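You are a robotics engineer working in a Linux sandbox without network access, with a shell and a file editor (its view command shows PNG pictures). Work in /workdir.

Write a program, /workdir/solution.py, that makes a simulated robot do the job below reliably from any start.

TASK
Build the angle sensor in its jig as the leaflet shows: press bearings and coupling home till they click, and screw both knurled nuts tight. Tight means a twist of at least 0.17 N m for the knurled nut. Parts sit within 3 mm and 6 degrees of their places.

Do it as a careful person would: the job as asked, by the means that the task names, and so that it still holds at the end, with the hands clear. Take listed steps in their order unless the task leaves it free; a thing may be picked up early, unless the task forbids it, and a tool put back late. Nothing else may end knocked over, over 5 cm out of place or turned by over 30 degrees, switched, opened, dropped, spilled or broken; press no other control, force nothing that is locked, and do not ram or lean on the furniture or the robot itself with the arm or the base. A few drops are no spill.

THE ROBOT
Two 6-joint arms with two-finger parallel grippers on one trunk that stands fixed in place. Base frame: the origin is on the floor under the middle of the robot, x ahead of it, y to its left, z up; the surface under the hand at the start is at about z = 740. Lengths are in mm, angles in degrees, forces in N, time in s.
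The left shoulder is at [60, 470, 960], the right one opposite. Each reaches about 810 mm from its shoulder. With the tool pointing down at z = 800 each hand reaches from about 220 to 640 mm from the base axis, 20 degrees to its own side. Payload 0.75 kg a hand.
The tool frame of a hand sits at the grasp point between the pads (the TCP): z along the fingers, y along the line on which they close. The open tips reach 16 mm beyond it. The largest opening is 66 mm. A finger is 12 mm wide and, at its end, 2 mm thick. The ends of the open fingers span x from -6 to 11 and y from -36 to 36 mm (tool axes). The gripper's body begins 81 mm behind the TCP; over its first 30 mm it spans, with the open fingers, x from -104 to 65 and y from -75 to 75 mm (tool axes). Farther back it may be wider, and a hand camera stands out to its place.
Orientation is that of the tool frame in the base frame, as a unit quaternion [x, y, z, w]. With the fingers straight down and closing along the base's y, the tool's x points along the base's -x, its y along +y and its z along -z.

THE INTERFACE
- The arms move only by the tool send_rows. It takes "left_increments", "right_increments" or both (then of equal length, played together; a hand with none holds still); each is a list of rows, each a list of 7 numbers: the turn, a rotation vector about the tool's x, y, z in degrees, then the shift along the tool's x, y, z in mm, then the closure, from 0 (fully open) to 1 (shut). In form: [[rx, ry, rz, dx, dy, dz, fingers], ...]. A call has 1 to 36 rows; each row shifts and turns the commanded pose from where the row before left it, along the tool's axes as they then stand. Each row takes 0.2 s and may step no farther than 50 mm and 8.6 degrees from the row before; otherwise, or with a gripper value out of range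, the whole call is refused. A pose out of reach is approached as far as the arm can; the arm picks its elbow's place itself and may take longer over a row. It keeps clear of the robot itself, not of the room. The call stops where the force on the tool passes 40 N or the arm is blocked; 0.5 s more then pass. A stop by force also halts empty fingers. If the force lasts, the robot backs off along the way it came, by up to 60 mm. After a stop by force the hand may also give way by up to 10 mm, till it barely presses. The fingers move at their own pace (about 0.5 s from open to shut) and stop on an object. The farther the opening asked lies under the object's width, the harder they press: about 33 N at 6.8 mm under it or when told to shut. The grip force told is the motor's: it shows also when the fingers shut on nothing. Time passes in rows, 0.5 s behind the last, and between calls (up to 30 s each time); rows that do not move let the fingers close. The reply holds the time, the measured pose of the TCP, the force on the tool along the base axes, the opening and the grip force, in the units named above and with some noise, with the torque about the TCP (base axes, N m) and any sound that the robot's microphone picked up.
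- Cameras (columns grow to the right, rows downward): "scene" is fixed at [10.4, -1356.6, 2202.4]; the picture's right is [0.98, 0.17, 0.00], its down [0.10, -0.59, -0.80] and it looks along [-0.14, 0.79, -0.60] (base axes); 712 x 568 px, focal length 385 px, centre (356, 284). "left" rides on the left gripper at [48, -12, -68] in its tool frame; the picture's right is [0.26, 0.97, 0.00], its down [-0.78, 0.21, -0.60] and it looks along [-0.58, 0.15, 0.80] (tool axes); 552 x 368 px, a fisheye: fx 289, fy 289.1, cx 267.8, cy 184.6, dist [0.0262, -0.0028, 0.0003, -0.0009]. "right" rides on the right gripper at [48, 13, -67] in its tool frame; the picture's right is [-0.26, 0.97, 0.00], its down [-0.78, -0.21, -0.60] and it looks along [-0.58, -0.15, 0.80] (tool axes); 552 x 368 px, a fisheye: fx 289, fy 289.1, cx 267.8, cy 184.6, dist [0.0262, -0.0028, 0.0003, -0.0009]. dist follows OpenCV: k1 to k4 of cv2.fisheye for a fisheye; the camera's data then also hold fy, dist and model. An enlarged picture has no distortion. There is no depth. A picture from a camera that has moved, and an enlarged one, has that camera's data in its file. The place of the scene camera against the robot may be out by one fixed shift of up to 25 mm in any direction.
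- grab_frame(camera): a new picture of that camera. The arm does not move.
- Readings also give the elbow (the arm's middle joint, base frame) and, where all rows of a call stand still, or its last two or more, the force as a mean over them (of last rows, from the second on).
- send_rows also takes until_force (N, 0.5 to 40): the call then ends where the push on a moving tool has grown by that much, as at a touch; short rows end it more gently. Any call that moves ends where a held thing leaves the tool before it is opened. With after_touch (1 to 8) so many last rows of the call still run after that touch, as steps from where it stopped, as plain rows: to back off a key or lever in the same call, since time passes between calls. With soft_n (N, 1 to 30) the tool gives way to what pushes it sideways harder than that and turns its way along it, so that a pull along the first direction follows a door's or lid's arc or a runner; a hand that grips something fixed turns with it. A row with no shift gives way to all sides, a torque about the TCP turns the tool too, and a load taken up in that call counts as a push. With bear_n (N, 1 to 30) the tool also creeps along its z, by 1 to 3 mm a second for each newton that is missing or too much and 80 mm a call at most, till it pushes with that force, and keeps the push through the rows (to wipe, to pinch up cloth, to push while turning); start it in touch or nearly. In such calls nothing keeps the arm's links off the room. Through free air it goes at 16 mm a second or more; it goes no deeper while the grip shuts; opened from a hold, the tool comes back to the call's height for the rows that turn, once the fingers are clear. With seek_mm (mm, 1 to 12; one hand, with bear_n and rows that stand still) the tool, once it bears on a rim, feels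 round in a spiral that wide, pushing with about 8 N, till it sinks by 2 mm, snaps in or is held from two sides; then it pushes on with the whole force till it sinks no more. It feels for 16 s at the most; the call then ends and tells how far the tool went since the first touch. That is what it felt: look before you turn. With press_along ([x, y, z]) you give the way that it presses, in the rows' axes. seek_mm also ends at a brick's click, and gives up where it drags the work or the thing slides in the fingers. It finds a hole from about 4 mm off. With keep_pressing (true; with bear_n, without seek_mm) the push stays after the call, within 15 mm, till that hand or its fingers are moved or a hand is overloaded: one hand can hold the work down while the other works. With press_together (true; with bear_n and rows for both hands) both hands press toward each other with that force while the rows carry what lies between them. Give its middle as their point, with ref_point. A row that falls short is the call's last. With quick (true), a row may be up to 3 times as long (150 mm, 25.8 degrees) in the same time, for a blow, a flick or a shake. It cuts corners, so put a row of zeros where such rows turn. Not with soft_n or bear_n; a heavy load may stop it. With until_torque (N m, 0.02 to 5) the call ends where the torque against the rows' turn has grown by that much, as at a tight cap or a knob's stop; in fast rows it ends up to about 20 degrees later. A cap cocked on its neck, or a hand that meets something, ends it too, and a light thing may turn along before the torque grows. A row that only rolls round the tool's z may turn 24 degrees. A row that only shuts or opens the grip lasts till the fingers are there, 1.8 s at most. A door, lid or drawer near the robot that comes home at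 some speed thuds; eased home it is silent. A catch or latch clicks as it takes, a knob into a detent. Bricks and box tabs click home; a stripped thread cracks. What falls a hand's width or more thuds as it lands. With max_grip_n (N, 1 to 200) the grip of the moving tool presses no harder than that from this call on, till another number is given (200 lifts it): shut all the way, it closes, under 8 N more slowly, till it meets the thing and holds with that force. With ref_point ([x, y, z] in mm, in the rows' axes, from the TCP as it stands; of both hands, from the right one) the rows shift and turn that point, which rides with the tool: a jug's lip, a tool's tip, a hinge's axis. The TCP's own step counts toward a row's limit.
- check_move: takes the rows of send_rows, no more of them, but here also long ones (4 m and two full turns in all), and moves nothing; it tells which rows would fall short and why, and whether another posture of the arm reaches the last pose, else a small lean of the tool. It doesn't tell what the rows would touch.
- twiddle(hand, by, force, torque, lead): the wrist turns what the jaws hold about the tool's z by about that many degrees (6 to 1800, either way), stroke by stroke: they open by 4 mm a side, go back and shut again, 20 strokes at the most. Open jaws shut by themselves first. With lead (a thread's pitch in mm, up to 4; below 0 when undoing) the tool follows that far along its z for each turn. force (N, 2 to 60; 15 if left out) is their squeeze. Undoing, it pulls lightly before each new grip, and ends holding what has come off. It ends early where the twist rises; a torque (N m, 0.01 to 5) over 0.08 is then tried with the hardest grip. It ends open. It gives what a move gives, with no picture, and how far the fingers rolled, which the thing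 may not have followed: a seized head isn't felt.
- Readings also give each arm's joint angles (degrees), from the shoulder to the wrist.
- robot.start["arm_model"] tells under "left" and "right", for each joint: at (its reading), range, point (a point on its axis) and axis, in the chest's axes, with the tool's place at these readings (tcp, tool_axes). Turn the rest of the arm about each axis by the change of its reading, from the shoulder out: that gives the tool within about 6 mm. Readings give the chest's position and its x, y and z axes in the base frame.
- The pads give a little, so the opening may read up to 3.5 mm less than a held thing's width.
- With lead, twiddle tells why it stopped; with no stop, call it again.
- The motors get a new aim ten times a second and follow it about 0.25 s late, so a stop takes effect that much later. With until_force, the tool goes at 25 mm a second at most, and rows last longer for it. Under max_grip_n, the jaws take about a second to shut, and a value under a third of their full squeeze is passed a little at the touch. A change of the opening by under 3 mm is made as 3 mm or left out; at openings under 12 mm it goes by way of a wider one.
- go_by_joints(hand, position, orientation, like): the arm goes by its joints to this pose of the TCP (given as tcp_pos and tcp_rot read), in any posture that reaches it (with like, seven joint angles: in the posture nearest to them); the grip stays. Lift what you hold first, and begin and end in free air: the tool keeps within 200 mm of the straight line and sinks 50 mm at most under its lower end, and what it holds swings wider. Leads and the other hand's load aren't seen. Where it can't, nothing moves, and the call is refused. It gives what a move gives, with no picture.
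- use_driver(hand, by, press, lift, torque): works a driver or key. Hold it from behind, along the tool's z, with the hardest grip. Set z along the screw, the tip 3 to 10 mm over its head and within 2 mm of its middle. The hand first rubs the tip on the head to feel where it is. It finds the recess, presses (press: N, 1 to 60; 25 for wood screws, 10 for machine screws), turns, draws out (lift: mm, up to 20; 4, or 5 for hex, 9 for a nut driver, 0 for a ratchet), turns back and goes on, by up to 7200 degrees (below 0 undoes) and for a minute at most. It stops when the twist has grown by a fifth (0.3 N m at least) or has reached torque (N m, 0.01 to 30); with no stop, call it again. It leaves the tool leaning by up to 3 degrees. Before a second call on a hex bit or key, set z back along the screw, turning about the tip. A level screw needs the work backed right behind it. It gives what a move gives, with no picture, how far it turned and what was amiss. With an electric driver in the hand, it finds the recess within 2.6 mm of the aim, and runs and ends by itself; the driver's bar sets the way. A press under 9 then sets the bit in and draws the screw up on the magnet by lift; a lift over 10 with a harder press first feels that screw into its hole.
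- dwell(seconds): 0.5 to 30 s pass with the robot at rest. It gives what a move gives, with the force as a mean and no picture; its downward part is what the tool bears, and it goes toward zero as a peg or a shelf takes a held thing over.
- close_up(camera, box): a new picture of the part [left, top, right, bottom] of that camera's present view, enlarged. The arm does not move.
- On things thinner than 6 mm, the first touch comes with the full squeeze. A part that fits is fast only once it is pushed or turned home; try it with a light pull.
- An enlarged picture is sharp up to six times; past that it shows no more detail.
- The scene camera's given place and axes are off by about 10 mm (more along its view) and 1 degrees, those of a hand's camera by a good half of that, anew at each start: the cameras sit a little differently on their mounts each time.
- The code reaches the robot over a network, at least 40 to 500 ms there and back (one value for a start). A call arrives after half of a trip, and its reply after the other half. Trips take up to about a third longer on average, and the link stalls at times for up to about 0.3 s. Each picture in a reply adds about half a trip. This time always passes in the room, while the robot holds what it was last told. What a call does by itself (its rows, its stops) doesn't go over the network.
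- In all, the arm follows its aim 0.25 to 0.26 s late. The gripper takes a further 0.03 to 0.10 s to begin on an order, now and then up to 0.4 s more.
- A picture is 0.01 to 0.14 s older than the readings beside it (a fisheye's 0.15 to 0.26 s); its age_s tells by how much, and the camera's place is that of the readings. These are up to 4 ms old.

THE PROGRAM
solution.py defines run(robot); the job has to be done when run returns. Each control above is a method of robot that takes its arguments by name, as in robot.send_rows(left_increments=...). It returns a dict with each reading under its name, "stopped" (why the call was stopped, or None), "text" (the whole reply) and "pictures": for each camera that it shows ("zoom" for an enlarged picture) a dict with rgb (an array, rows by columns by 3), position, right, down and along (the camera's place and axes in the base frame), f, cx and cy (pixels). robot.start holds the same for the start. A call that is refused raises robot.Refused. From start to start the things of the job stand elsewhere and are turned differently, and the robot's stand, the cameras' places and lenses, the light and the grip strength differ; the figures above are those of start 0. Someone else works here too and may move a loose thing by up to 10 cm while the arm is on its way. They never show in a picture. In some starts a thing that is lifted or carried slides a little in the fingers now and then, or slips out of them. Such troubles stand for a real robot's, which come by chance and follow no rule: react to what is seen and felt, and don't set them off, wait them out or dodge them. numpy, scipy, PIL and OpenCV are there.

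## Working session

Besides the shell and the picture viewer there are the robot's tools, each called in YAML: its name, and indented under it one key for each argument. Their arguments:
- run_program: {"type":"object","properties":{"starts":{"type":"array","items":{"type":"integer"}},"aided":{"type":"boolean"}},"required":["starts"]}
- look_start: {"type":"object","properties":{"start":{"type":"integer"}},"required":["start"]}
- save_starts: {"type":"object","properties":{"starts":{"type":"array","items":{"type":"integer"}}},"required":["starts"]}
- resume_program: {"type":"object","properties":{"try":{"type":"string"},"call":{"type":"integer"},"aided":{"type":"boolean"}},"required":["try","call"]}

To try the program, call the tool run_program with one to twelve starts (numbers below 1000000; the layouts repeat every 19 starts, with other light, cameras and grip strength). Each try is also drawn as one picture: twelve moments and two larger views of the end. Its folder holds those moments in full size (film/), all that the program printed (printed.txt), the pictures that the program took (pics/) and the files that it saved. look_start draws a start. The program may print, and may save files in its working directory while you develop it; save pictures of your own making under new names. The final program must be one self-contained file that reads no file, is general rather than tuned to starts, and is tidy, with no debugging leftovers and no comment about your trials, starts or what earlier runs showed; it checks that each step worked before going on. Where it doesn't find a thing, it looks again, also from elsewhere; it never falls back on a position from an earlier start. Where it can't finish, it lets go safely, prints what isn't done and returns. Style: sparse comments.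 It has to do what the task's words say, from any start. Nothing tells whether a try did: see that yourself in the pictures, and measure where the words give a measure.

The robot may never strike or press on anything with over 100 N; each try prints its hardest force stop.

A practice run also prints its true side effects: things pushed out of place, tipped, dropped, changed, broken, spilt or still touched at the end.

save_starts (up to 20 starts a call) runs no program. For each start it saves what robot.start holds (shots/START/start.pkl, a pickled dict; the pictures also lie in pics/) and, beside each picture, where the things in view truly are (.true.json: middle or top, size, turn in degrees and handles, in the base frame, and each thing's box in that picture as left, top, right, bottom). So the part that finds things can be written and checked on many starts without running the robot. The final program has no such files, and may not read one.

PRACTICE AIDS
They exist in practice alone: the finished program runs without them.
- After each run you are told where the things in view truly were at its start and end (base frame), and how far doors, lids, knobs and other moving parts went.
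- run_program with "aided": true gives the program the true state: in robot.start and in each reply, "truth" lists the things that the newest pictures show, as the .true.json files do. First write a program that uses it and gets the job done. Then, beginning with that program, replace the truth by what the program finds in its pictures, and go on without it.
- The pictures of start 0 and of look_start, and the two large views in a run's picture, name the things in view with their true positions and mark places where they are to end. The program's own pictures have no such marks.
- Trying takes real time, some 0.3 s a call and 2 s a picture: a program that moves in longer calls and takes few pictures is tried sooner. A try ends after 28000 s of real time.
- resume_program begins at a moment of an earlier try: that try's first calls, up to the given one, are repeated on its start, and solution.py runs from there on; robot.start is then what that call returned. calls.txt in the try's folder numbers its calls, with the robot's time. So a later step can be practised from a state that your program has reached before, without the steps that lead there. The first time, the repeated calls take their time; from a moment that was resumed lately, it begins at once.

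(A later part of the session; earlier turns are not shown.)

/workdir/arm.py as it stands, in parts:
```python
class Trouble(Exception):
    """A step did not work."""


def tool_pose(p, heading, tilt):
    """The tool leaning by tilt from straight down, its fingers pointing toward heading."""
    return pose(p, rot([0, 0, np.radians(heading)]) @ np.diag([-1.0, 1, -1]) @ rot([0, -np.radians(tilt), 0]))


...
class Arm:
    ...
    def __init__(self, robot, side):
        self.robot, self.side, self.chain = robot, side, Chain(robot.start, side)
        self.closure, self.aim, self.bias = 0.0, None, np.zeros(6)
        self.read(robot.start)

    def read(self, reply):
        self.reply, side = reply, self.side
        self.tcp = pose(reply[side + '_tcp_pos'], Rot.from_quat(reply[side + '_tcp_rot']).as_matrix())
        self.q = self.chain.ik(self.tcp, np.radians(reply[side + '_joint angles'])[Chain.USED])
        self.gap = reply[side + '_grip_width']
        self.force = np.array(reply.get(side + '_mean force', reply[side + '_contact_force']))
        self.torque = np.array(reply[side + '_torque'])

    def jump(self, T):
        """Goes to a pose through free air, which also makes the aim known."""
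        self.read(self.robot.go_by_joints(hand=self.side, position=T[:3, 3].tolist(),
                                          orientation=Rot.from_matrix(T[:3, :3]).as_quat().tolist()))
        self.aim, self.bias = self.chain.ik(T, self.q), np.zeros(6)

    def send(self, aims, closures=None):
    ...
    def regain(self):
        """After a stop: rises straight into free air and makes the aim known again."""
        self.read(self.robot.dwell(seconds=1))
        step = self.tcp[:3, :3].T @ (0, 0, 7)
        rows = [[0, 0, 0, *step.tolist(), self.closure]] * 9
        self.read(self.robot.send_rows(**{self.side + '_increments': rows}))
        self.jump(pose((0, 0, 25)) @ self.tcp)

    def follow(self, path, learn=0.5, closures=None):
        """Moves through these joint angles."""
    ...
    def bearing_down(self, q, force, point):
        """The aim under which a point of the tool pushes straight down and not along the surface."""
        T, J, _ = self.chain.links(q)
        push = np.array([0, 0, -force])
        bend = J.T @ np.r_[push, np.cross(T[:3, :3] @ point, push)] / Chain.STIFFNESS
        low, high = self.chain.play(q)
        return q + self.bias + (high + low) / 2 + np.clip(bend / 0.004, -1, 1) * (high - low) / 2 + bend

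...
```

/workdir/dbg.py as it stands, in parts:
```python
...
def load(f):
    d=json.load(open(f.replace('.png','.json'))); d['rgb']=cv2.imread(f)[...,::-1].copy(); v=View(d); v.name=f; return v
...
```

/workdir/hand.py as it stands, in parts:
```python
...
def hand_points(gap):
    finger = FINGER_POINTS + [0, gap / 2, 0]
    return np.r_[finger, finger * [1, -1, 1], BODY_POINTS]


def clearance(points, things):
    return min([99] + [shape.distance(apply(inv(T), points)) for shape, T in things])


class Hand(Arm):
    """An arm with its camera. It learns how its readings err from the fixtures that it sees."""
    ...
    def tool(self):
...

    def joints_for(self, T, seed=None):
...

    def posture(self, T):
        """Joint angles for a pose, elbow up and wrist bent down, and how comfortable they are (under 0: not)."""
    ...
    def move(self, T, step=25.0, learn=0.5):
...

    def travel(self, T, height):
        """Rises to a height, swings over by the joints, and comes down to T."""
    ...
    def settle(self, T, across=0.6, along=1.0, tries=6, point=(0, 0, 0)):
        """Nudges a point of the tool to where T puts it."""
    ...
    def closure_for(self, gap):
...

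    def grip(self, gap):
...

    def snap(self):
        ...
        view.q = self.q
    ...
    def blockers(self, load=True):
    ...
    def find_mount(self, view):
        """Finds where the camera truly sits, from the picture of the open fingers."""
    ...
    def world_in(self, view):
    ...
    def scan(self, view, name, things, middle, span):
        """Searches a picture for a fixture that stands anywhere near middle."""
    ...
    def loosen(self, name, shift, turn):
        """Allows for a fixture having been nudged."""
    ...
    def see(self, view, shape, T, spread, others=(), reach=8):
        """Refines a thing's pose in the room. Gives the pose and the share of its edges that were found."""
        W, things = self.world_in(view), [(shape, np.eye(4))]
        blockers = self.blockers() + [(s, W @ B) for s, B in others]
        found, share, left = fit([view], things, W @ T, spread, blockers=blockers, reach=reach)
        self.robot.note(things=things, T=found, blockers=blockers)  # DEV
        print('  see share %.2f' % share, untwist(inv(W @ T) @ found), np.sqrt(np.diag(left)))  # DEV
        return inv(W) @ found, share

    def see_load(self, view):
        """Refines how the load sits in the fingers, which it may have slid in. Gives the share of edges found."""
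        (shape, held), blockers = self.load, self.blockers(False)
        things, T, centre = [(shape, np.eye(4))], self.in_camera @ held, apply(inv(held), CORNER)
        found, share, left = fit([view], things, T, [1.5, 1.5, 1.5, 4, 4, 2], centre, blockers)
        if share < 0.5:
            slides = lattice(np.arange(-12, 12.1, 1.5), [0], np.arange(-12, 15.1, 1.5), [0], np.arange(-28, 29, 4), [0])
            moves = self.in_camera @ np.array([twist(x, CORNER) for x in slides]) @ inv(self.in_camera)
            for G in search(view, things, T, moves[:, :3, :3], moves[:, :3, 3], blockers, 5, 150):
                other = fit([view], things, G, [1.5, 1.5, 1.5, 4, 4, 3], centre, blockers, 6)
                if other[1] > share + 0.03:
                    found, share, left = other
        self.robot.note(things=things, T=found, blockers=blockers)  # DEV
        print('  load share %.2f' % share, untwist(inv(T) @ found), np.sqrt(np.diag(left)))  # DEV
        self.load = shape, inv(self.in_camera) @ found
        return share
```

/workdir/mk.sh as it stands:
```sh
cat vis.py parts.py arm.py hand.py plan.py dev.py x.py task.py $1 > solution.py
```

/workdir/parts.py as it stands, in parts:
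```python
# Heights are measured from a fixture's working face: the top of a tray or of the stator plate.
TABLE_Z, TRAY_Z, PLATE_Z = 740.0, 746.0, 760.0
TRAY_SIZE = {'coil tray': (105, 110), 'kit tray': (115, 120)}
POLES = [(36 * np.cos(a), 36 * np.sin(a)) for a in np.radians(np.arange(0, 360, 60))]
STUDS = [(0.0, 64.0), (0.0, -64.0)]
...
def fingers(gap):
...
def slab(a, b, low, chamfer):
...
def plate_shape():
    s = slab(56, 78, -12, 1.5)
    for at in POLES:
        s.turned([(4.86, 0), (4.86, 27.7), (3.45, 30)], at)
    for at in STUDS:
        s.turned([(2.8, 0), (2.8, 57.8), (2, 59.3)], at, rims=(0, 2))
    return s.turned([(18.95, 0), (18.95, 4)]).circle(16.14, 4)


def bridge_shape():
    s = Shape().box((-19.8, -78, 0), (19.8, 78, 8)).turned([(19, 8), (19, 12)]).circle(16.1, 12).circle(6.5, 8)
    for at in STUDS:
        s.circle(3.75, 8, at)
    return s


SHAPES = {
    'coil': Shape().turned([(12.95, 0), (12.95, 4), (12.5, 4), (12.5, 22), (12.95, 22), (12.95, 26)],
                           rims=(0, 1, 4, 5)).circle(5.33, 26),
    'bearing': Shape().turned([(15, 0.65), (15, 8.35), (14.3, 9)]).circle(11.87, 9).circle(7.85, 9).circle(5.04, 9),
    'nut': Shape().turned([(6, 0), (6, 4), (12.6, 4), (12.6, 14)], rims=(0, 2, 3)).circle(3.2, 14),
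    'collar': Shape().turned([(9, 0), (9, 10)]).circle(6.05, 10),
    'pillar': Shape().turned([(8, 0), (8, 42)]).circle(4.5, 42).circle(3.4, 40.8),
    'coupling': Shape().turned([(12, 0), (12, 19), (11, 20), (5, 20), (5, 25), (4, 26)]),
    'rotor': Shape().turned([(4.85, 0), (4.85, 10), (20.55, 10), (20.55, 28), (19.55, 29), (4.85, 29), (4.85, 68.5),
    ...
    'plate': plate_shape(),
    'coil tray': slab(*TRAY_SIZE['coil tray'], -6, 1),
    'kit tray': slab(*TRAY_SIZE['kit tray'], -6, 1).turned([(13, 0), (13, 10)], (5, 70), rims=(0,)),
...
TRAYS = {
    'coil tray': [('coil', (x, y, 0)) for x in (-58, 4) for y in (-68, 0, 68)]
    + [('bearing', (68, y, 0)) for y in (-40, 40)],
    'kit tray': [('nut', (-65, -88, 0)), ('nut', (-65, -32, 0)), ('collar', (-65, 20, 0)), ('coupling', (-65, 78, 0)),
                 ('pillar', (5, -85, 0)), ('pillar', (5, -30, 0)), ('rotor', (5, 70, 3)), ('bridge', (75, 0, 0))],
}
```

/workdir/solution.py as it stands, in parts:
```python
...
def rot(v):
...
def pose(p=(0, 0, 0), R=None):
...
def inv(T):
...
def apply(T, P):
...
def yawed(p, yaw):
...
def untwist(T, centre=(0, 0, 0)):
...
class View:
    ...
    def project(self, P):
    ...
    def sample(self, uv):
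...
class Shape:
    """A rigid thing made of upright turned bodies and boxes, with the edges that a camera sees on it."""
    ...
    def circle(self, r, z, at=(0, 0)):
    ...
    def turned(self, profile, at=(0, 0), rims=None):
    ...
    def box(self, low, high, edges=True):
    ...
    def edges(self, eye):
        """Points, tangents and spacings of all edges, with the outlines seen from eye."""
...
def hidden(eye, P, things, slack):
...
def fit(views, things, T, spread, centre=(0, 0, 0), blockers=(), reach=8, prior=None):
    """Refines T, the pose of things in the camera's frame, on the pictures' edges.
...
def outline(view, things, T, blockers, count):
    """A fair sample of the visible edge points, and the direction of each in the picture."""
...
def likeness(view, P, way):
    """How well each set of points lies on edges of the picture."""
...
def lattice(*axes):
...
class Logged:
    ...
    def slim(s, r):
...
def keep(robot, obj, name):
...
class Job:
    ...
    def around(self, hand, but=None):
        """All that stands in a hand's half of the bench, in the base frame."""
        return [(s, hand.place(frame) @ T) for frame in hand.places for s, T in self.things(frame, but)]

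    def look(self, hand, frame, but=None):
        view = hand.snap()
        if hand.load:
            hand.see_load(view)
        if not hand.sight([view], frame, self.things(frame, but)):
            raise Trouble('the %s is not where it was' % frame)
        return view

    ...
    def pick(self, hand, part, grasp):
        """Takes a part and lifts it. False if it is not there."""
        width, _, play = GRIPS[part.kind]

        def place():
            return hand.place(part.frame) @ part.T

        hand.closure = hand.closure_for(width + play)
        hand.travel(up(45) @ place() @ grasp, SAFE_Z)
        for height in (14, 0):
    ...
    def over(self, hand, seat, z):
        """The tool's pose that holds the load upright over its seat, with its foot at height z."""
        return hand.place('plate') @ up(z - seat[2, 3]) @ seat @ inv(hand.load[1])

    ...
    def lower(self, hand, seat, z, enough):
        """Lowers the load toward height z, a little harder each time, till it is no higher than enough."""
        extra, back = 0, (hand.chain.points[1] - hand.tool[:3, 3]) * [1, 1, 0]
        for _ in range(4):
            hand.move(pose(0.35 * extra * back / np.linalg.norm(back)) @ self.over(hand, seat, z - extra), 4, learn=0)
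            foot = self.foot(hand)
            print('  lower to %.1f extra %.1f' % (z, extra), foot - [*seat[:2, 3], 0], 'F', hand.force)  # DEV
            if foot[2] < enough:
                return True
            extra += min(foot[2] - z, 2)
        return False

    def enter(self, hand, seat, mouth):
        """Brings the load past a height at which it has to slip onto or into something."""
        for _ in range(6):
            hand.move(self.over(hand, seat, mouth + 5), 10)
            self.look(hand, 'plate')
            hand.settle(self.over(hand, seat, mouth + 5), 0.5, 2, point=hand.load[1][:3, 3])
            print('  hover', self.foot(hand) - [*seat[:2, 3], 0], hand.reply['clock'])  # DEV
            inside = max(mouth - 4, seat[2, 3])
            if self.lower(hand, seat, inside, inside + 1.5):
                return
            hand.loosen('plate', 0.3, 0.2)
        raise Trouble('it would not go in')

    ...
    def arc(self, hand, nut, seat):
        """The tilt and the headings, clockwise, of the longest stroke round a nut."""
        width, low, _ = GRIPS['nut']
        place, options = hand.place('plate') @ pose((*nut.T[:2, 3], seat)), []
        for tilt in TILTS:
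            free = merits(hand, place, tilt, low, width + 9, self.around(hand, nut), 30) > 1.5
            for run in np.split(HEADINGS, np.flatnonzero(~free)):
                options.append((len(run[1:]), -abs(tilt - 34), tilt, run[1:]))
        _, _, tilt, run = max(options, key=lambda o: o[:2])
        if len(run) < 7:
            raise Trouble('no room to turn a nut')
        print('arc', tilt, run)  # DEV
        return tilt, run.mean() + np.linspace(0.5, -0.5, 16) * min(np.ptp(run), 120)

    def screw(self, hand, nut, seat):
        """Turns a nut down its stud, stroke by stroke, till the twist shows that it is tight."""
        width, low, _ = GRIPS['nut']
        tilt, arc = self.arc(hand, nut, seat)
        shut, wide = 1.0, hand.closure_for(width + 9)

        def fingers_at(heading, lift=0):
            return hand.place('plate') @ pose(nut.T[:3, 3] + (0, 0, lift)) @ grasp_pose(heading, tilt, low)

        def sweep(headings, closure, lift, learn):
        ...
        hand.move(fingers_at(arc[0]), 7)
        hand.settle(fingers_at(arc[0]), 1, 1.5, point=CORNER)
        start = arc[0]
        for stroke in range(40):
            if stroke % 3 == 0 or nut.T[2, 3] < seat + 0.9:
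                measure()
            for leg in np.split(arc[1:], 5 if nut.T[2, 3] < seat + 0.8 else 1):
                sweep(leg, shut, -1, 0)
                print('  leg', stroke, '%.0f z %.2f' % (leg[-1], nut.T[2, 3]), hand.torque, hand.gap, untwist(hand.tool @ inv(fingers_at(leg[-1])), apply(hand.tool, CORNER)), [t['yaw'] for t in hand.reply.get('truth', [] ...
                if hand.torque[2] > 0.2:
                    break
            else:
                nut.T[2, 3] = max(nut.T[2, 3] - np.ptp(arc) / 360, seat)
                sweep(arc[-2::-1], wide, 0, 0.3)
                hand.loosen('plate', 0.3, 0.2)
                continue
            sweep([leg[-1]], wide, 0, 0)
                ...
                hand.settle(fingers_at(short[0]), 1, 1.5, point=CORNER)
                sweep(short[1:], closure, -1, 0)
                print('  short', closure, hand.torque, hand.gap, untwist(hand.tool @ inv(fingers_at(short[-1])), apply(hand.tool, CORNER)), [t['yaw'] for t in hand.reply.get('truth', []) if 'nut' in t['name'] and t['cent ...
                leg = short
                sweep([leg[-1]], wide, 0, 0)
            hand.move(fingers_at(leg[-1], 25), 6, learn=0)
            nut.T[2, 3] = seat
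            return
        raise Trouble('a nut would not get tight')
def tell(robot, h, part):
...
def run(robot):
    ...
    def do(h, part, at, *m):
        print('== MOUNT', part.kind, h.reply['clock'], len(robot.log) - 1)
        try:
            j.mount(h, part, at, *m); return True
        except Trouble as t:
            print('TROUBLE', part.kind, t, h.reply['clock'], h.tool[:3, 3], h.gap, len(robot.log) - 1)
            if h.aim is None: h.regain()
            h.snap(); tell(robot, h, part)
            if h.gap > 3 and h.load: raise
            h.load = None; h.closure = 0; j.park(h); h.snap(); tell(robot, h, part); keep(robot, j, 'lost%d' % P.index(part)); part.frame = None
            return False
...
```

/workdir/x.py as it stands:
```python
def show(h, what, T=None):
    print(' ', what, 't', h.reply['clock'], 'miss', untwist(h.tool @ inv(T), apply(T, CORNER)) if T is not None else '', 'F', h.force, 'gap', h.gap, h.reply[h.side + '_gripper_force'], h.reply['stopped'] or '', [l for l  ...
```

View /workdir/pics/a.png

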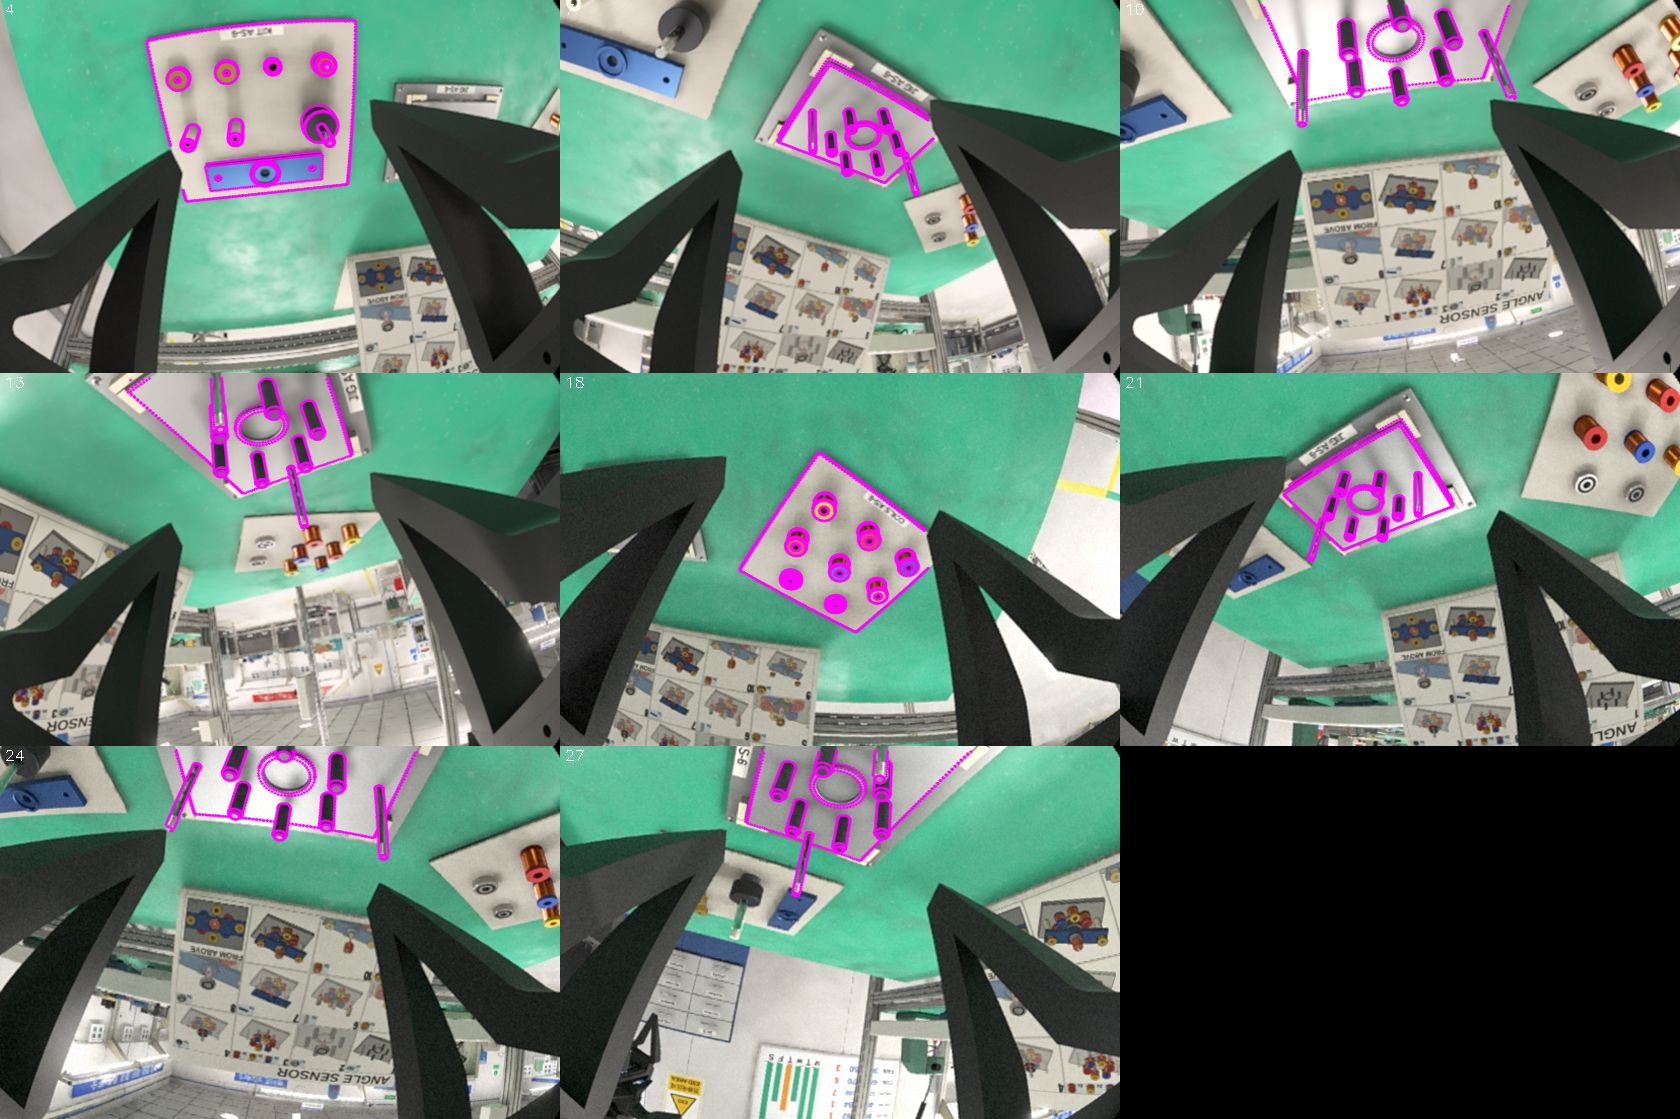

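```bash
cd /workdir; cp task.py old/task_037.py; cp plan.py old/plan_037.py; cp parts.py old/parts_037.py
python - <<'EOF'
s=open('parts.py').read()
s=s.replace("TABLE_Z, TRAY_Z, PLATE_Z = 740.0, 746.0, 760.0","TABLE_Z, TRAY_Z, JIG_Z, PLATE_Z = 740.0, 746.0, 748.0, 760.0")
s=s.replace("TRAY_SIZE = {'coil tray': (105, 110), 'kit tray': (115, 120)}","HALF_SIZE = {'coil tray': (105, 110), 'kit tray': (115, 120), 'plate': (56, 78), 'jig': (78, 100)}")
s=s.replace("s = slab(56, 78, -12, 1.5)","s = slab(*HALF_SIZE['plate'], -12, 1.5)")
s=s.replace("TRAY_SIZE[","HALF_SIZE[")
s=s.replace("""    'kit tray': slab(*HALF_SIZE['kit tray'], -6, 1).turned([(13, 0), (13, 10)], (5, 70), rims=(0,)),
""","""    'kit tray': kit_tray_shape(),
    'jig': Shape().box((-78, -100, -20), (78, 100, -12), False).box((-64, -86, -12), (64, 86, -2), False),
    'bench': Shape().box((-2000, -2000, -50), (2000, 2000, 0), False),
""")
s=s.replace("""def bridge_shape""","""def kit_tray_shape():
    s = slab(*HALF_SIZE['kit tray'], -6, 1).turned([(13, 0), (13, 10)], (5, 70), rims=(0,))
    for y in (-85, -30):
        s.turned([(2, 0), (2, 10)], (5, y), rims=())
    return s


def bridge_shape""")
s=s.replace(".circle(5.33, 26),",".circle(5.33, 26).circle(5.33, 0),")
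s=s.replace(".circle(6.05, 10),",".circle(6.05, 10).circle(6.05, 0),")
s=s.replace(".circle(4.5, 42).circle(3.4, 40.8),",".circle(4.5, 42).circle(3.4, 40.8).circle(4.5, 0),")
open('parts.py','w').write(s)

s=open('arm.py').read()
s=s.replace("self.closure, self.aim, self.bias = 0.0, None, np.zeros(6)","self.closure, self.aim, self.bias, self.clicked = 0.0, None, np.zeros(6), False")
s=s.replace("""        self.torque = np.array(reply[side + '_torque'])
""","""        self.torque = np.array(reply[side + '_torque'])
        self.clicked |= 'snap' in reply['text']
""")
open('arm.py','w').write(s)

s=open('hand.py').read()
s=s.replace('''        found, share, left = fit([view], things, W @ T, spread, blockers=blockers, reach=reach)''','''        axes = np.kron(np.eye(2), T[:3, :3])
        found, share, left = fit([view], things, W @ T, axes.T @ np.diag(np.square(spread)) @ axes, blockers=blockers, reach=reach)''')
s=s.replace('''        self.load = shape, inv(self.in_camera) @ found
''','''        if share > 0.3:
            self.load = shape, inv(self.in_camera) @ found
''')
open('hand.py','w').write(s)
EOF
cat > plan.py <<'EOF'
CORNER = np.array([8.5, 0, 16])
SAFE_Z = 885.0
HEADINGS = np.arange(-180, 180, 5)


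def up(height):
    return pose((0, 0, height))


def spin(angle):
    return yawed((0, 0, 0), angle)


def tipped(angle):
    return pose(R=rot([0, np.radians(angle), 0]))


def grasp_pose(heading, tilt, low, back=1.0):
    """The tool's pose round an upright part, with the fingers' lowest corner low above the part's foot."""
    T = tool_pose((0, 0, 0), 0, tilt)
    T[:3, 3] = (-back, 0, low) - T[:3, :3] @ CORNER
    return spin(heading) @ T


def merit(hand, T, points, things, rise):
    """How well a pose suits the arm and how much room it leaves round the hand; under 0 it won't do."""
    comfort = hand.posture(T)[1]
    if comfort > 0:
        comfort = min(comfort, hand.posture(up(rise) @ T)[1] + 4)
    if comfort <= 0:
        return comfort - 20
    room = clearance(apply(T, points), things)
    return room if room < 0 else min(room, comfort / 2, 5) + 0.3 * min(room, 8) + 0.1 * min(comfort, 25)


def merits(hand, place, grasp, gap, things, rise=45, headings=HEADINGS):
    """The merits of a grasp that is turned round the axis of a part at place."""
    points = hand_points(gap)
    return np.array([merit(hand, place @ spin(h) @ grasp, points, things, rise) for h in headings])
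EOF
cat > task.py <<'EOF'
# Width where the fingers take it, height of the fingertips over its foot, and play of the open fingers.
GRIPS = {'bearing': (30, 3.5, 14), 'coil': (25.9, 15, 14), 'rotor': (9.7, 50, 14), 'collar': (18, 3, 14),
         'pillar': (16, 29, 14), 'bridge': (38, 8, 7), 'nut': (25.2, 6, 14), 'coupling': (24, 9, 14)}
TILTS = (30, 35, 40, 45)
TWO_WAY = ('bearing', 'coil', 'collar', 'pillar')
# The angles by which a fallen part can come to rest tipped.
TIPS = {'bearing': [90], 'coil': [90], 'rotor': [32.5, 60, 90], 'collar': [90], 'pillar': [90], 'bridge': [],
        'nut': [90, 180], 'coupling': [90, 180]}
TIDY, FALLEN = [2, 2, 0.2, 0.1, 0.1, 2], [3, 3, 1.5, 4, 4, 5]


class Part:
    """A part is 'loose', 'held', 'missing' or 'mounted'; T is its pose on the fixture named by frame."""

    def __init__(self, kind, tray, at):
        self.kind, self.shape, self.tray, self.frame, self.T = kind, SHAPES[kind], tray, tray, pose(at)
        self.width, self.low, self.play = GRIPS[kind]
        self.state, self.doubt, self.colour, self.leads = 'loose', TIDY, None, []
        self.points = self.shape.edges(np.array([999.0, 0, 0]))[0]
        self.height = self.points[:, 2].max()

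    def resting(self, tip):
        """Its pose on a flat top when tipped by this angle, with its middle over the origin."""
        T = tipped(tip) @ up(-self.height / 2)
        return up(-apply(T, self.points)[:, 2].min()) @ T


class Bench:
    """What stands where, as the hands' cameras show it."""

    def __init__(self, robot):
        self.robot = robot
        self.left, self.right = Hand(robot, 'left', 'coil tray'), Hand(robot, 'right', 'kit tray')
        self.parts = [Part(kind, tray, at) for tray, items in TRAYS.items() for kind, at in items]

    def standing(self, frame, but=None):
        return [p for p in self.parts if p.frame == frame and p.state in ('loose', 'mounted') and p is not but]

    def things(self, frame, but=None):
        return [(SHAPES[frame], np.eye(4))] + [(p.shape, p.T) for p in self.standing(frame, but)]

    def around(self, hand, but=None):
        """All that stands in a hand's half of the bench, in the base frame."""
        return ([(s, hand.place(frame) @ T) for frame in hand.places for s, T in self.things(frame, but)]
                + [(SHAPES['jig'], hand.place('plate')), (SHAPES['bench'], up(TABLE_Z))])

    def where(self, hand, part):
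        return hand.place(part.frame) @ part.T

    def ground(self, hand, P):
        """Height of what lies under these points."""
        z = np.full(len(P), TABLE_Z)
        for name, frame, top in (hand.tray, hand.tray, TRAY_Z), ('jig', 'plate', JIG_Z), ('plate', 'plate', PLATE_Z):
            z[(np.abs(apply(inv(hand.place(frame)), P)[:, :2]) < HALF_SIZE[name]).all(1)] = top
        return z

    def sight(self, hand, view, frame, but=None):
        hiding = [(but.shape, but.T)] if but and but.frame == frame and but.state != 'held' else []
        return hand.sight([view], frame, self.things(frame, but), hiding=hiding)

    def look(self, hand, but=None):
        """Takes a picture of the plate and of what the hand holds."""
        for _ in range(3):
            view = hand.snap()
            if hand.load:
                if hand.gap < 3:
                    raise Trouble('a part has slipped out of the fingers')
                hand.see_load(view)
            if self.sight(hand, view, 'plate', but):
                return view
            hand.loosen('plate', 2, 1)
        raise Trouble('the plate does not look as it should')

    def colour(self, hand, view, T):
        """The colour of the flanges of a coil at T, or None if too little of them shows."""
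        W, a = hand.world_in(view), np.arange(24) * np.pi / 12
        rings = [np.c_[r * np.cos(a), r * np.sin(a), z + 0 * a] for r, z in ((9, 26), (9, 0), (13, 24), (13, 2))]
        P = apply(W @ T, np.concatenate(rings))
        things = [(SHAPES['coil'], W @ T)] + [(s, W @ B) for s, B in self.things_but(hand, T)] + hand.blockers()
        P = P[view.inside(view.project(P)) & ~hidden(np.zeros(3), P, things, -0.15)]
        if len(P) < 15:
            return None
        r, g, b = np.median(view.sample(view.project(P)[None])[0], 0)
        print('  colour', r, g, b)  # DEV
        return 'blue' if b > r else 'yellow' if g - b > 0.45 * (r - b) else 'red'

    def things_but(self, hand, T):
        return [(s, B) for s, B in self.around(hand) if np.linalg.norm(B[:3, 3] - T[:3, 3]) > 10]

    def survey(self, hand):
        """Finds the camera's seat, the hand's tray and the plate, and learns the arm's errors."""
        s = hand.sign
        for x, y, heading in (410, 280, -10), (450, 330, 0), (380, 240, -25), (470, 250, -15):
            hand.jump(tool_pose((x, y * s, 1020), heading * s, 0))
            hand.move(tool_pose((x, y * s, 1015), heading * s, 0))
            tray_view = hand.snap()
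            if hand.find_mount(tray_view) > 0.3 and hand.scan(
                    tray_view, hand.tray, self.things(hand.tray), (540, 280 * s, TRAY_Z), (170, 130)):
                break
        else:
            raise Trouble('the %s cannot be found' % hand.tray)
        for x, y, z, heading in (430, 110, 950, -44), (450, 40, 960, -20), (400, 80, 1000, -30):
            hand.move(tool_pose((x, y * s, z), heading * s, 15))
            if hand.scan(hand.snap(), 'plate', self.things('plate'), (540, 0, PLATE_Z), (60, 60)):
                break
        else:
            raise Trouble('the stator plate cannot be found')
        for part in self.standing(hand.tray):
            if part.kind == 'coil':
                part.colour = self.colour(hand, tray_view, self.where(hand, part))
        for x, y, heading in (-70, 10, -10), (-20, 70, -80):
            hand.move(tool_pose(hand.place('plate')[:3, 3] + (x, y * s, 125), heading * s, 35))
            self.look(hand)

    def candidates(self, hand, view, part, near, tip):
        """The likeliest poses in a picture of a part that rests, tipped by this angle, somewhere near a point."""
        W, things, rest, found = hand.world_in(view), [(part.shape, np.eye(4))], part.resting(tip), []
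        taken = np.array([self.where(hand, p)[:3, 3] for frame in hand.places for p in self.standing(frame, part)] + [[0, 0, 0]])
        yaws = (range(0, 180, 3) if part.kind == 'bridge' else [0] if tip % 180 == 0
                else range(0, 180 if part.kind in TWO_WAY else 360, 10))
        fine, tiles = np.arange(-17.5, 18, 2.5), np.arange(-150, 151, 37.5)
        for tile in lattice(tiles, tiles, [0]):
            spots = near + tile + lattice(fine, fine, [0])
            spots[:, 2] = self.ground(hand, spots)
            spots = spots[np.linalg.norm((spots[:, None] - taken)[..., :2], axis=-1).min(1) > 15]
            best = []
            for yaw in yaws if len(spots) else ():
                middle = spots.mean(0)
                P, way = outline(view, things, W @ yawed(middle, yaw) @ rest, (), 100)
                if P is None:
                    break
                score = likeness(view, P + ((spots - middle) @ W[:3, :3].T)[:, None], way)
                best.append((score.max(), yawed(spots[score.argmax()], yaw) @ rest))
            found += sorted(best, key=lambda f: -f[0])[:2]
        return [T for _, T in sorted(found, key=lambda f: -f[0])[:8]]

    def spot(self, hand, view, part, near):
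        """Looks for a missing part in one picture."""
        others, fits = self.around(hand, part), []
        guesses = [self.where(hand, part)]
        for tip in [0] + TIPS[part.kind]:
            guesses += self.candidates(hand, view, part, near, tip)
        for guess in guesses:
            T, share = hand.see(view, part.shape, guess, FALLEN, others, 5)
            if part.kind != 'coil' or part.colour in (None, self.colour(hand, view, T)):
                fits.append((share, T))
        share, T = max(fits + [(0, None)], key=lambda f: f[0])
        print('found', part.kind, share, T is not None and (T[:3, 3], T[:3, 2]))  # DEV
        if share < 0.42:
            return False
        part.frame = min(hand.places, key=lambda name: np.linalg.norm(hand.place(name)[:3, 3] - T[:3, 3]))
        part.T, part.state, part.doubt = inv(hand.place(part.frame)) @ T, 'loose', FALLEN
        return True

    def find(self, hand, part):
        """Searches for a missing part from one place after another."""
        leads, shoulder = [self.where(hand, part)[:3, 3]] + part.leads, hand.chain.points[1]
        shifts = [(0, 0), (-70, 0), (0, 80), (0, -80), (70, 0)] + [
            (180 * np.cos(a), 180 * np.sin(a)) for a in np.arange(8) * np.pi / 4]
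        for shift in shifts:
            for lead in leads:
                near = lead + (*shift, 0)
                way = np.array([near[0], hand.sign * max(hand.sign * near[1], -40)]) - shoulder[:2]
                far = np.linalg.norm(way)
                above = pose((*(shoulder[:2] + way / far * np.clip(far, 330, 640)), 890))
                heading = np.degrees(np.arctan2(way[1], way[0]))
                hand.closure = 0.0
                hand.travel(above @ grasp_pose(heading, 30, 0), SAFE_Z)
                view = hand.snap()
                if not any([self.sight(hand, view, frame, part) for frame in hand.places]):
                    hand.scan(view, hand.tray, self.things(hand.tray), hand.place(hand.tray)[:3, 3], (120, 120))
                if self.spot(hand, view, part, near):
                    return
        raise Lost('the %s cannot be found' % part.kind)


class Job(Bench):
    def __init__(self, robot):
        super().__init__(robot)
        self.busy = None

    def park(self, hand):
        hand.travel(tool_pose((400, 290 * hand.sign, 960), -15 * hand.sign, 15), SAFE_Z + 15)

    def use(self, hand):
        """Clears the middle of the bench for this hand."""
        if self.busy not in (None, hand):
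            self.park(self.busy)
        self.busy = hand
        return hand

    def plan(self, hand, part, at, rise):
        """The grasp that leaves most room both where a part is and at its seat, after its merit."""
        things, options, here = self.around(hand, part), [], self.where(hand, part)
        upright = here[2, 2] > 0.95
        allowed = np.ones((len(HEADINGS),) * 2, bool)
        if part.kind == 'bridge':
            allowed = ((HEADINGS[:, None] - HEADINGS) % 180 == 0) & (np.abs(np.sin(np.radians(HEADINGS))) < 0.8)
        flips = [np.eye(4)] + [up(part.height) @ tipped(180)] * (part.kind in TWO_WAY and not upright)
        for tilt in TILTS:
            grasp = grasp_pose(0, tilt, part.low, 1 if upright else 4)
            give = merits(hand, hand.place('plate') @ pose(at), grasp, part.width + 5, things, rise)
            for flip in flips:
                take = merits(hand, here @ flip, grasp, part.width + part.play, things)[:, None]
                score = np.where(allowed, np.minimum(take, give) + 0.2 * (take + give), -99).max(1)
                options.append((score.max(), flip, spin(HEADINGS[score.argmax()]) @ grasp))
        score, flip, grasp = max(options, key=lambda o: o[0])
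        part.T = part.T @ flip
        print('plan', part.kind, '%.2f' % score, self.where(hand, part)[:3, 3], (self.where(hand, part) @ grasp)[:3, 2])  # DEV
        return score, grasp

    def pick(self, hand, part, grasp):
        """Takes a part and lifts it."""
        colour = part.colour
        hand.closure = hand.closure_for(part.width + part.play)
        hand.travel(up(45) @ self.where(hand, part) @ grasp, SAFE_Z)
        for height in (14, 0):
            view = hand.snap()
            self.sight(hand, view, part.frame, part)
            T, share = hand.see(view, part.shape, self.where(hand, part), part.doubt, self.around(hand, part))
            if share < 0.36:
                part.state = 'missing'
                raise Trouble('the %s is not where it was' % part.kind)
            part.T = inv(hand.place(part.frame)) @ T
            if part.kind == 'coil':
                part.colour = self.colour(hand, view, T) or colour
                if part.colour != colour:
                    raise Trouble('this coil is %s' % part.colour)
            hand.move(up(height) @ T @ grasp, 7 + height)
        hand.settle(T @ grasp, 1.3, 1.0, point=CORNER)
        show(hand, 'down', T @ grasp)  # DEV
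        hand.grip(-9)
        show(hand, 'shut', T @ grasp)  # DEV
        if abs(hand.gap - part.width + 1.8) > 2.5:
            hand.grip(part.width + part.play)
            part.state = 'missing'
            raise Trouble('the fingers missed the %s' % part.kind)
        held = inv(hand.tool) @ T
        held[1, 3] -= apply(held, (0, 0, part.low))[1]
        hand.load, part.state, part.leads = (part.shape, held), 'held', []
        hand.move(up(15) @ hand.tool, 5, learn=0)
        hand.see_load(hand.snap())

    def over(self, hand, seat, z):
        """The tool's pose that holds the load upright over its seat, with its foot at height z."""
        return hand.place('plate') @ up(z - seat[2, 3]) @ seat @ inv(hand.load[1])

    def foot(self, hand):
        return (inv(hand.place('plate')) @ hand.tool @ hand.load[1])[:3, 3]

    def transport(self, hand, goal):
        """Takes the load to this pose, over all that stands on the bench."""
        T = goal @ inv(hand.load[1])
        hand.travel(T, max(SAFE_Z, 848 + T[2, 3] - goal[2, 3]))

    def put_down(self, hand, part):
        """Stands the load on a free patch of the tray or the bench."""
        things, grasp, tray = self.around(hand), inv(hand.load[1]), hand.place(hand.tray)
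        spots = apply(tray, lattice(np.arange(-180, 181, 20), np.arange(-180, 181, 20), [0]))
        spots = spots[np.argsort(np.linalg.norm(spots - (470, 260 * hand.sign, 0), axis=1))]
        spots[:, 2], headings = self.ground(hand, spots), HEADINGS[::3]
        for spot in spots:
            fits = [h for h in headings if np.ptp(self.ground(hand, apply(yawed(spot, h), part.points * 1.2))) == 0
                    and clearance(apply(yawed(spot, h), part.points), things) > 20]
            scores = merits(hand, pose(spot), grasp, part.width + part.play, things, headings=fits)
            if fits and scores.max() > 3:
                goal = yawed(spot, fits[scores.argmax()])
                break
        else:
            raise Lost('no room to put down the %s' % part.kind)
        self.transport(hand, up(12) @ goal)
        view = hand.snap()
        hand.see_load(view)
        self.sight(hand, view, hand.tray)
        for depth in (0.5, 1.5, 3):
            hand.move(up(-depth) @ goal @ inv(hand.load[1]), 4, learn=0)
            if (hand.tool @ hand.load[1])[2, 3] < goal[2, 3] + 0.7:
                break
        part.frame, part.T = hand.tray, inv(hand.place(hand.tray)) @ hand.tool @ hand.load[1]
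        hand.grip(part.width + part.play)
        hand.load, part.state, part.doubt = None, 'loose', FALLEN
        hand.move(up(30) @ hand.tool, 8, learn=0)

    def carry(self, hand, part, at, top):
        """Brings the load over its seat, turned as suits the way it sits in the fingers. Gives the seat."""
        headings = np.array([0, 180]) if part.kind == 'bridge' else HEADINGS
        for _ in range(3):
            scores = merits(hand, hand.place('plate') @ pose(at), inv(hand.load[1]), part.width + 5,
                            self.around(hand), top - at[2] + 20, headings)
            print('  seat merit %.2f' % scores.max())  # DEV
            if scores.max() < 0.5:
                break
            seat = yawed(at, headings[scores.argmax()])
            self.transport(hand, hand.place('plate') @ up(top + 20 - at[2]) @ seat)
            self.look(hand)
            if self.has_room(hand, part, seat):
                return seat
        self.put_down(hand, part)
        raise Trouble('the %s has to be taken anew' % part.kind)

    def has_room(self, hand, part, seat):
        return merit(hand, self.over(hand, seat, seat[2, 3]), hand_points(part.width + 3), self.around(hand), 0) > 0

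    def lower(self, hand, seat, z, enough):
        """Lowers the load toward height z, a little harder each time, till it is no higher than enough."""
        extra, back = 0, (hand.chain.points[1] - hand.tool[:3, 3]) * [1, 1, 0]
        for _ in range(4):
            hand.move(pose(0.35 * extra * back / np.linalg.norm(back)) @ self.over(hand, seat, z - extra), 4, learn=0)
            foot = self.foot(hand)
            print('  lower to %.1f extra %.1f' % (z, extra), foot - [*seat[:2, 3], 0], 'F', hand.force)  # DEV
            if foot[2] < enough:
                return True
            if foot[2] - z + extra > 7.5:
                break
            extra += min(foot[2] - z, 2)
        return False

    def enter(self, hand, part, seat, mouth):
        """Brings the load past a height at which it has to slip onto or into something."""
        for _ in range(6):
            hand.move(self.over(hand, seat, mouth + 5), 10)
            self.look(hand)
            if not self.has_room(hand, part, seat):
                raise Trouble('the %s has slid in the fingers' % part.kind)
            hand.settle(self.over(hand, seat, mouth + 5), 0.5, 2, point=hand.load[1][:3, 3])
            print('  hover', self.foot(hand) - [*seat[:2, 3], 0], hand.reply['clock'])  # DEV
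            inside = max(mouth - 4, seat[2, 3])
            if self.lower(hand, seat, inside, inside + 1.5):
                return
            hand.loosen('plate', 0.3, 0.2)
        raise Trouble('the %s would not go in' % part.kind)

    def push(self, hand, goal, point):
        """Pushes straight down with a point of the tool, harder and harder, till something clicks."""
        for force in (6, 12, 18, 23, 27, 31, 34):
            if hand.clicked or np.linalg.norm(hand.force) > 35:
                break
            last, aim = hand.aim, hand.bearing_down(hand.joints_for(goal()), force, point)
            hand.send([last + (aim - last) * t for t in (0.5, 1, 1, 1)])
            show(hand, 'push %d' % force, goal())  # DEV

    def insert(self, hand, part, seat, mouths):
        z = seat[2, 3]
        for mouth in mouths:
            self.enter(hand, part, seat, mouth)
        if part.kind == 'coupling':
            self.push(hand, lambda: self.over(hand, seat, self.foot(hand)[2] - 0.5), hand.load[1][:3, 3])
            if hand.clicked:
                return
            hand.move(self.over(hand, seat, mouths[0]), 4, learn=0)
        else:
            for _ in range(4):
                if self.foot(hand)[2] < z + 1.2 or self.lower(hand, seat, z, z + 1.2):
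                    return
                self.enter(hand, part, seat, self.foot(hand)[2])
        raise Trouble('the %s would not go home' % part.kind)

    def release(self, hand, part, seat, top):
        """Lets go of the load on its seat and sees that it sits there."""
        clear = up(max(top - seat[2, 3], 20)) @ self.over(hand, seat, seat[2, 3])
        hand.grip(part.width + 5)
        hand.load, part.state, part.frame, part.T = None, 'missing', 'plate', seat
        for each in self.left, self.right:
            each.loosen('plate', 0.5, 0.3)
        hand.move(clear, 6, learn=0)
        self.inspect(hand, part, seat, top)

    def inspect(self, hand, part, seat, top):
        view, others = self.look(hand, part), self.around(hand, part)
        fits = [hand.see(view, part.shape, hand.place('plate') @ up(h) @ seat, [1, 1, 1.5, 3, 3, 2], others, 6)
                for h in np.arange(0, top - seat[2, 3] + 3, 4)]
        T, share = max([(fits[0][0], fits[0][1] + 0.08)] + fits[1:], key=lambda f: f[1])
        off = untwist(inv(hand.place('plate') @ seat) @ T)
        print('INSPECT', part.kind, '%.2f' % share, off, [(t['centre'], t['tilt']) for t in hand.reply.get('truth', []) if part.kind in t['name'] and np.hypot(*(np.array(t['centre'][:2]) - (540, 0) - seat[:2, 3])) < 10])  # DEV
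        if share < 0.3:
            raise Trouble('the %s is not on its seat' % part.kind)
        if np.hypot(*off[:2]) > 3 or off[2] > 2.2 or np.hypot(*off[3:5]) > 5:
            part.state, part.T, part.doubt = 'loose', inv(hand.place('plate')) @ T, FALLEN
            raise Trouble('the %s does not sit right' % part.kind)
        part.state = 'mounted'

    def recover(self, hand, part):
        if hand.aim is None:
            hand.regain()
        if part.state == 'held' and abs(hand.gap - part.width) > 8:
            hand.load, part.state, part.leads = None, 'missing', [hand.tool[:3, 3]]
        tell(self.robot, hand, part)  # DEV

    def choose(self, kind, colour, at, rise):
        """The part to go on with, its hand, and the grasp if it has yet to be taken."""
        parts = [p for p in self.parts if p.kind == kind and p.state != 'mounted']
        hand = self.use(self.left if parts[0].tray == self.left.tray else self.right)
        for part in parts:
            if part.state == 'held':
                return part, hand, None
        parts = [p for p in parts if p.colour == colour] or [p for p in parts if p.colour is None] or parts
        for part in parts:
            if part.state == 'missing':
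                self.find(hand, part)
        parts = [p for p in parts if p.doubt is FALLEN] or parts
        (score, grasp), part = max(((self.plan(hand, p, at, rise), p) for p in parts), key=lambda o: o[0][0])
        if score < 0:
            raise Lost('there is no way to take the %s' % kind)
        part.colour = colour
        return part, hand, grasp

    def mount(self, kind, at, mouths, colour=None):
        """Puts a part on the plate, and begins again from wherever things stand when something goes wrong."""
        print('== MOUNT', kind, colour, self.busy.reply['clock'], self.robot.base + len(self.robot.log) - 1)  # DEV
        for _ in range(8):
            part, hand, grasp = self.choose(kind, colour, at, mouths[0] - at[2] + 20)
            try:
                if part.state == 'loose':
                    hand.clicked = False
                    self.pick(hand, part, grasp)
                seat = self.carry(hand, part, at, mouths[0])
                self.insert(hand, part, seat, mouths)
                self.release(hand, part, seat, mouths[0])
                return hand, part
            except Trouble as trouble:
                print('Once more:', trouble)
                self.recover(hand, part)
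                keep(self.robot, self, 'trouble%d' % len(self.robot.log))  # DEV
        raise Lost('the %s could not be mounted' % kind)

    def press(self, hand, part, gap):
        """Presses a bearing with both fingertips till it clicks."""
        face, things = pose(part.T[:3, 3] + (0, 0, part.height)), self.around(hand)
        _, tilt, heading = max((m, t, h) for t in TILTS for h, m in zip(
            HEADINGS, merits(hand, hand.place('plate') @ face, grasp_pose(0, t, 2.5), gap, things, 20)))
        print('press', _, tilt, heading)  # DEV

        def tips(height):
            return hand.place('plate') @ face @ grasp_pose(heading, tilt, height)

        hand.grip(gap)
        hand.move(tips(22))
        hand.move(tips(5), 8)
        self.look(hand)
        hand.settle(tips(5), 0.7, 2, point=CORNER)
        hand.move(tips(-1), 3, learn=0)
        show(hand, 'touch', tips(0))  # DEV
        self.push(hand, lambda: tips(-0.5), CORNER)
        hand.move(tips(15), 5, learn=0)
        hand.loosen('plate', 0.5, 0.3)
        if not hand.clicked:
            raise Trouble('the bearing has not clicked')

    def persist(self, hand, part, action, *args):
        for _ in range(4):
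            try:
                return action(hand, part, *args)
            except Trouble as trouble:
                print('Once more:', trouble)
                self.recover(hand, part)
        raise Lost('the %s could not be fixed' % part.kind)

    def fit_bearing(self, home, mouths, gap):
        hand, part = self.mount('bearing', (0, 0, home + 1), mouths)
        if not hand.clicked:
            self.persist(hand, part, self.press, gap)
        part.T[2, 3] = home

    def fit_nut(self, stud):
        _, nut = self.mount('nut', (*stud, 55.6), [59.3])
        on_left = apply(self.left.place('plate'), (*stud, 0))[1] > self.left.place('plate')[1, 3]
        hand = self.use(self.left if on_left else self.right)
        keep(self.robot, self, 'nut%d' % on_left)  # DEV
        self.persist(hand, nut, self.screw, 50)

    def arc(self, hand, nut, seat):
        """The tilt and the headings, clockwise, of the longest stroke round a nut."""
        place, options = hand.place('plate') @ pose((*nut.T[:2, 3], seat)), []
        for tilt in TILTS:
            free = merits(hand, place, grasp_pose(0, tilt, nut.low), nut.width + 9, self.around(hand, nut), 30) > 1.5
            for run in np.split(HEADINGS, np.flatnonzero(~free)):
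                options.append((min(len(run[1:]), 25), -abs(tilt - 34), tilt, run[1:]))
        _, _, tilt, run = max(options, key=lambda o: o[:2])
        if len(run) < 7:
            raise Lost('no room to turn a nut')
        print('arc', tilt, run)  # DEV
        return tilt, run.mean() + np.linspace(0.5, -0.5, 16) * min(np.ptp(run), 120)

    def screw(self, hand, nut, seat):
        """Turns a nut down its stud, stroke by stroke, till the twist shows that it is tight."""
        tilt, arc = self.arc(hand, nut, seat)
        shut, wide = 1.0, hand.closure_for(nut.width + 9)

        def fingers_at(heading, lift=0):
            return hand.place('plate') @ pose(nut.T[:3, 3] + (0, 0, lift)) @ grasp_pose(heading, tilt, nut.low)

        def sweep(headings, closure, lift, learn):
            path = [hand.q] * (1 + (closure != hand.closure))
            for heading in headings:
                path.append(hand.joints_for(fingers_at(heading, lift), path[-1]))
            hand.follow(path[1:], learn, [closure] * (len(path) - 1))

        def measure():
            view = self.look(hand)
            T, share = hand.see(view, nut.shape, self.where(hand, nut), [0.4, 0.4, 1.5, 1, 1, 1], self.around(hand, nut))
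            print('  nut z', nut.T[2, 3], (inv(hand.place('plate')) @ T)[2, 3])  # DEV
            nut.T[2, 3] = (inv(hand.place('plate')) @ T)[2, 3]

        def yaw():  # DEV
            return [t['yaw'] for t in hand.reply.get('truth', []) if 'nut' in t['name'] and t['centre'][1] * hand.sign > 0 and t['centre'][2] > 790]  # DEV

        hand.closure = wide
        hand.travel(fingers_at(arc[0], 25), SAFE_Z)
        measure()
        hand.move(fingers_at(arc[0]), 7)
        hand.settle(fingers_at(arc[0]), 1, 1.5, point=CORNER)
        for stroke in range(40):
            if stroke % 3 == 0 or nut.T[2, 3] < seat + 0.9:
                measure()
            for leg in np.split(arc[1:], 5 if nut.T[2, 3] < seat + 0.8 else 1):
                sweep(leg, shut, -1, 0)
                print('  leg', stroke, '%.0f z %.2f' % (leg[-1], nut.T[2, 3]), hand.torque, hand.gap, untwist(hand.tool @ inv(fingers_at(leg[-1])), apply(hand.tool, CORNER)), yaw())  # DEV
                if hand.torque[2] > 0.2:
                    break
            else:
                nut.T[2, 3] = max(nut.T[2, 3] - np.ptp(arc) / 360, seat)
                sweep(arc[-2::-1], wide, 0, 0.3)
                hand.loosen('plate', 0.3, 0.2)
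                continue
            hand.grip(nut.width + 9)
            short = arc.mean() + np.linspace(8, -8, 5)
            for closure in (wide, shut, shut, wide):
                sweep(np.linspace(leg[-1], short[0], 3 + int(abs(leg[-1] - short[0]) / 8)), wide, 0, 0.3)
                hand.loosen('plate', 0.3, 0.2)
                measure()
                hand.settle(fingers_at(short[0]), 1, 1.5, point=CORNER)
                sweep(short[1:], closure, -1, 0)
                print('  short', closure, hand.torque, hand.gap, untwist(hand.tool @ inv(fingers_at(short[-1])), apply(hand.tool, CORNER)), yaw(), 'heard' in hand.reply['text'], hand.reply[hand.side + '_gripper_force'])  # DEV
                leg = short
                hand.grip(nut.width + 9)
            hand.move(fingers_at(leg[-1], 25), 6, learn=0)
            nut.T[2, 3] = seat
            return
        raise Trouble('a nut would not get tight')

    def steps(self):
        coils = [(5, 'red'), (0, 'yellow'), (4, 'blue'), (1, 'blue'), (3, 'yellow'), (2, 'red')]
        return [
            ('first bearing', self.fit_bearing, 0, [4], 20),
            *[(colour + ' coil', self.mount, 'coil', (*POLES[k], 0), [30], colour) for k, colour in coils],
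            ('rotor', self.mount, 'rotor', (0, 0, 2), [9]),
            ('collar', self.mount, 'collar', (0, 0, 31), [72]),
            *[('pillar', self.mount, 'pillar', (*stud, 0), [59.3]) for stud in STUDS],
            ('bridge', self.mount, 'bridge', (0, 0, 42), [72, 59.3]),
            ('second bearing', self.fit_bearing, 50, [72, 54], 22),
            *[('nut', self.fit_nut, stud) for stud in STUDS],
            ('coupling', self.mount, 'coupling', (0, 0, 62), [72]),
        ]
EOF
python - <<'EOF'
s=open('/workdir/arm.py').read()
s=s.replace('''    """A step did not work."""
''','''    """A step did not work and can be tried again."""


class Lost(Exception):
    """The job cannot go on."""
''')
open('/workdir/arm.py','w').write(s)
EOF
cat >> x.py <<'EOF'
def tell(robot, h, part):
    r = robot.r.dwell(seconds=0.5); robot.log.append(('dwell', {}, robot.slim(r), {'real': 0}))
    print('TROUBLE', part.kind, part.state, h.reply['clock'], h.tool[:3, 3], h.gap, robot.base + len(robot.log) - 1, [(t['name'], t['centre'], t['tilt'], t['yaw']) for t in r.get('truth', []) if part.kind in t['name']])
def go(robot, j, first=0, last=99):
    for i, (name, action, *args) in list(enumerate(j.steps()))[first:last]:
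        action(*args); keep(robot, j, 's%d' % (i + 1))
    j.park(j.busy); print('ALL DONE', j.busy.reply['clock'])
EOF
cat > e.py <<'EOF'
@logged
def run(robot):
    j = Job(robot)
    for h in j.right, j.left: j.survey(j.use(h))
    print([p.colour for p in j.parts]); keep(robot, j, 's0')
    go(robot, j)
EOF
sh mk.sh e.py; python -m pyflakes solution.py 2>&1 | head; python - <<'EOF'
exec(open('/workdir/solution.py').read())
for k in TIPS:
    p=Part(k,'kit tray',(0,0,0)); print(k,p.height,[p.resting(t)[:3,3] for t in [0]+TIPS[k]])
EOF
```

```text
python3.13: No module named pyflakes
bearing 9.0 [array([ 0.  ,  0.  , -0.65]), array([-4.5,  0. , 15. ])]
coil 26.0 [array([0., 0., 0.]), array([-13.  ,   0.  ,  12.95])]
rotor 70.0 [array([ 0.  ,  0.  , -0.83]), array([-18.81,   0.  ,   2.61]), array([-30.31,   0.  ,  12.8 ]), array([-35.  ,   0.  ,  20.55])]
collar 10.0 [array([0., 0., 0.]), array([-5.,  0.,  9.])]
pillar 42.0 [array([0., 0., 0.]), array([-21.,   0.,   8.])]
bridge 12.0 [array([0., 0., 0.])]
nut 14.0 [array([0., 0., 0.]), array([-7. ,  0. , 12.6]), array([-0.,  0., 14.])]
coupling 26.0 [array([0., 0., 0.]), array([-13.,   0.,  12.]), array([-0.,  0., 26.])]
```

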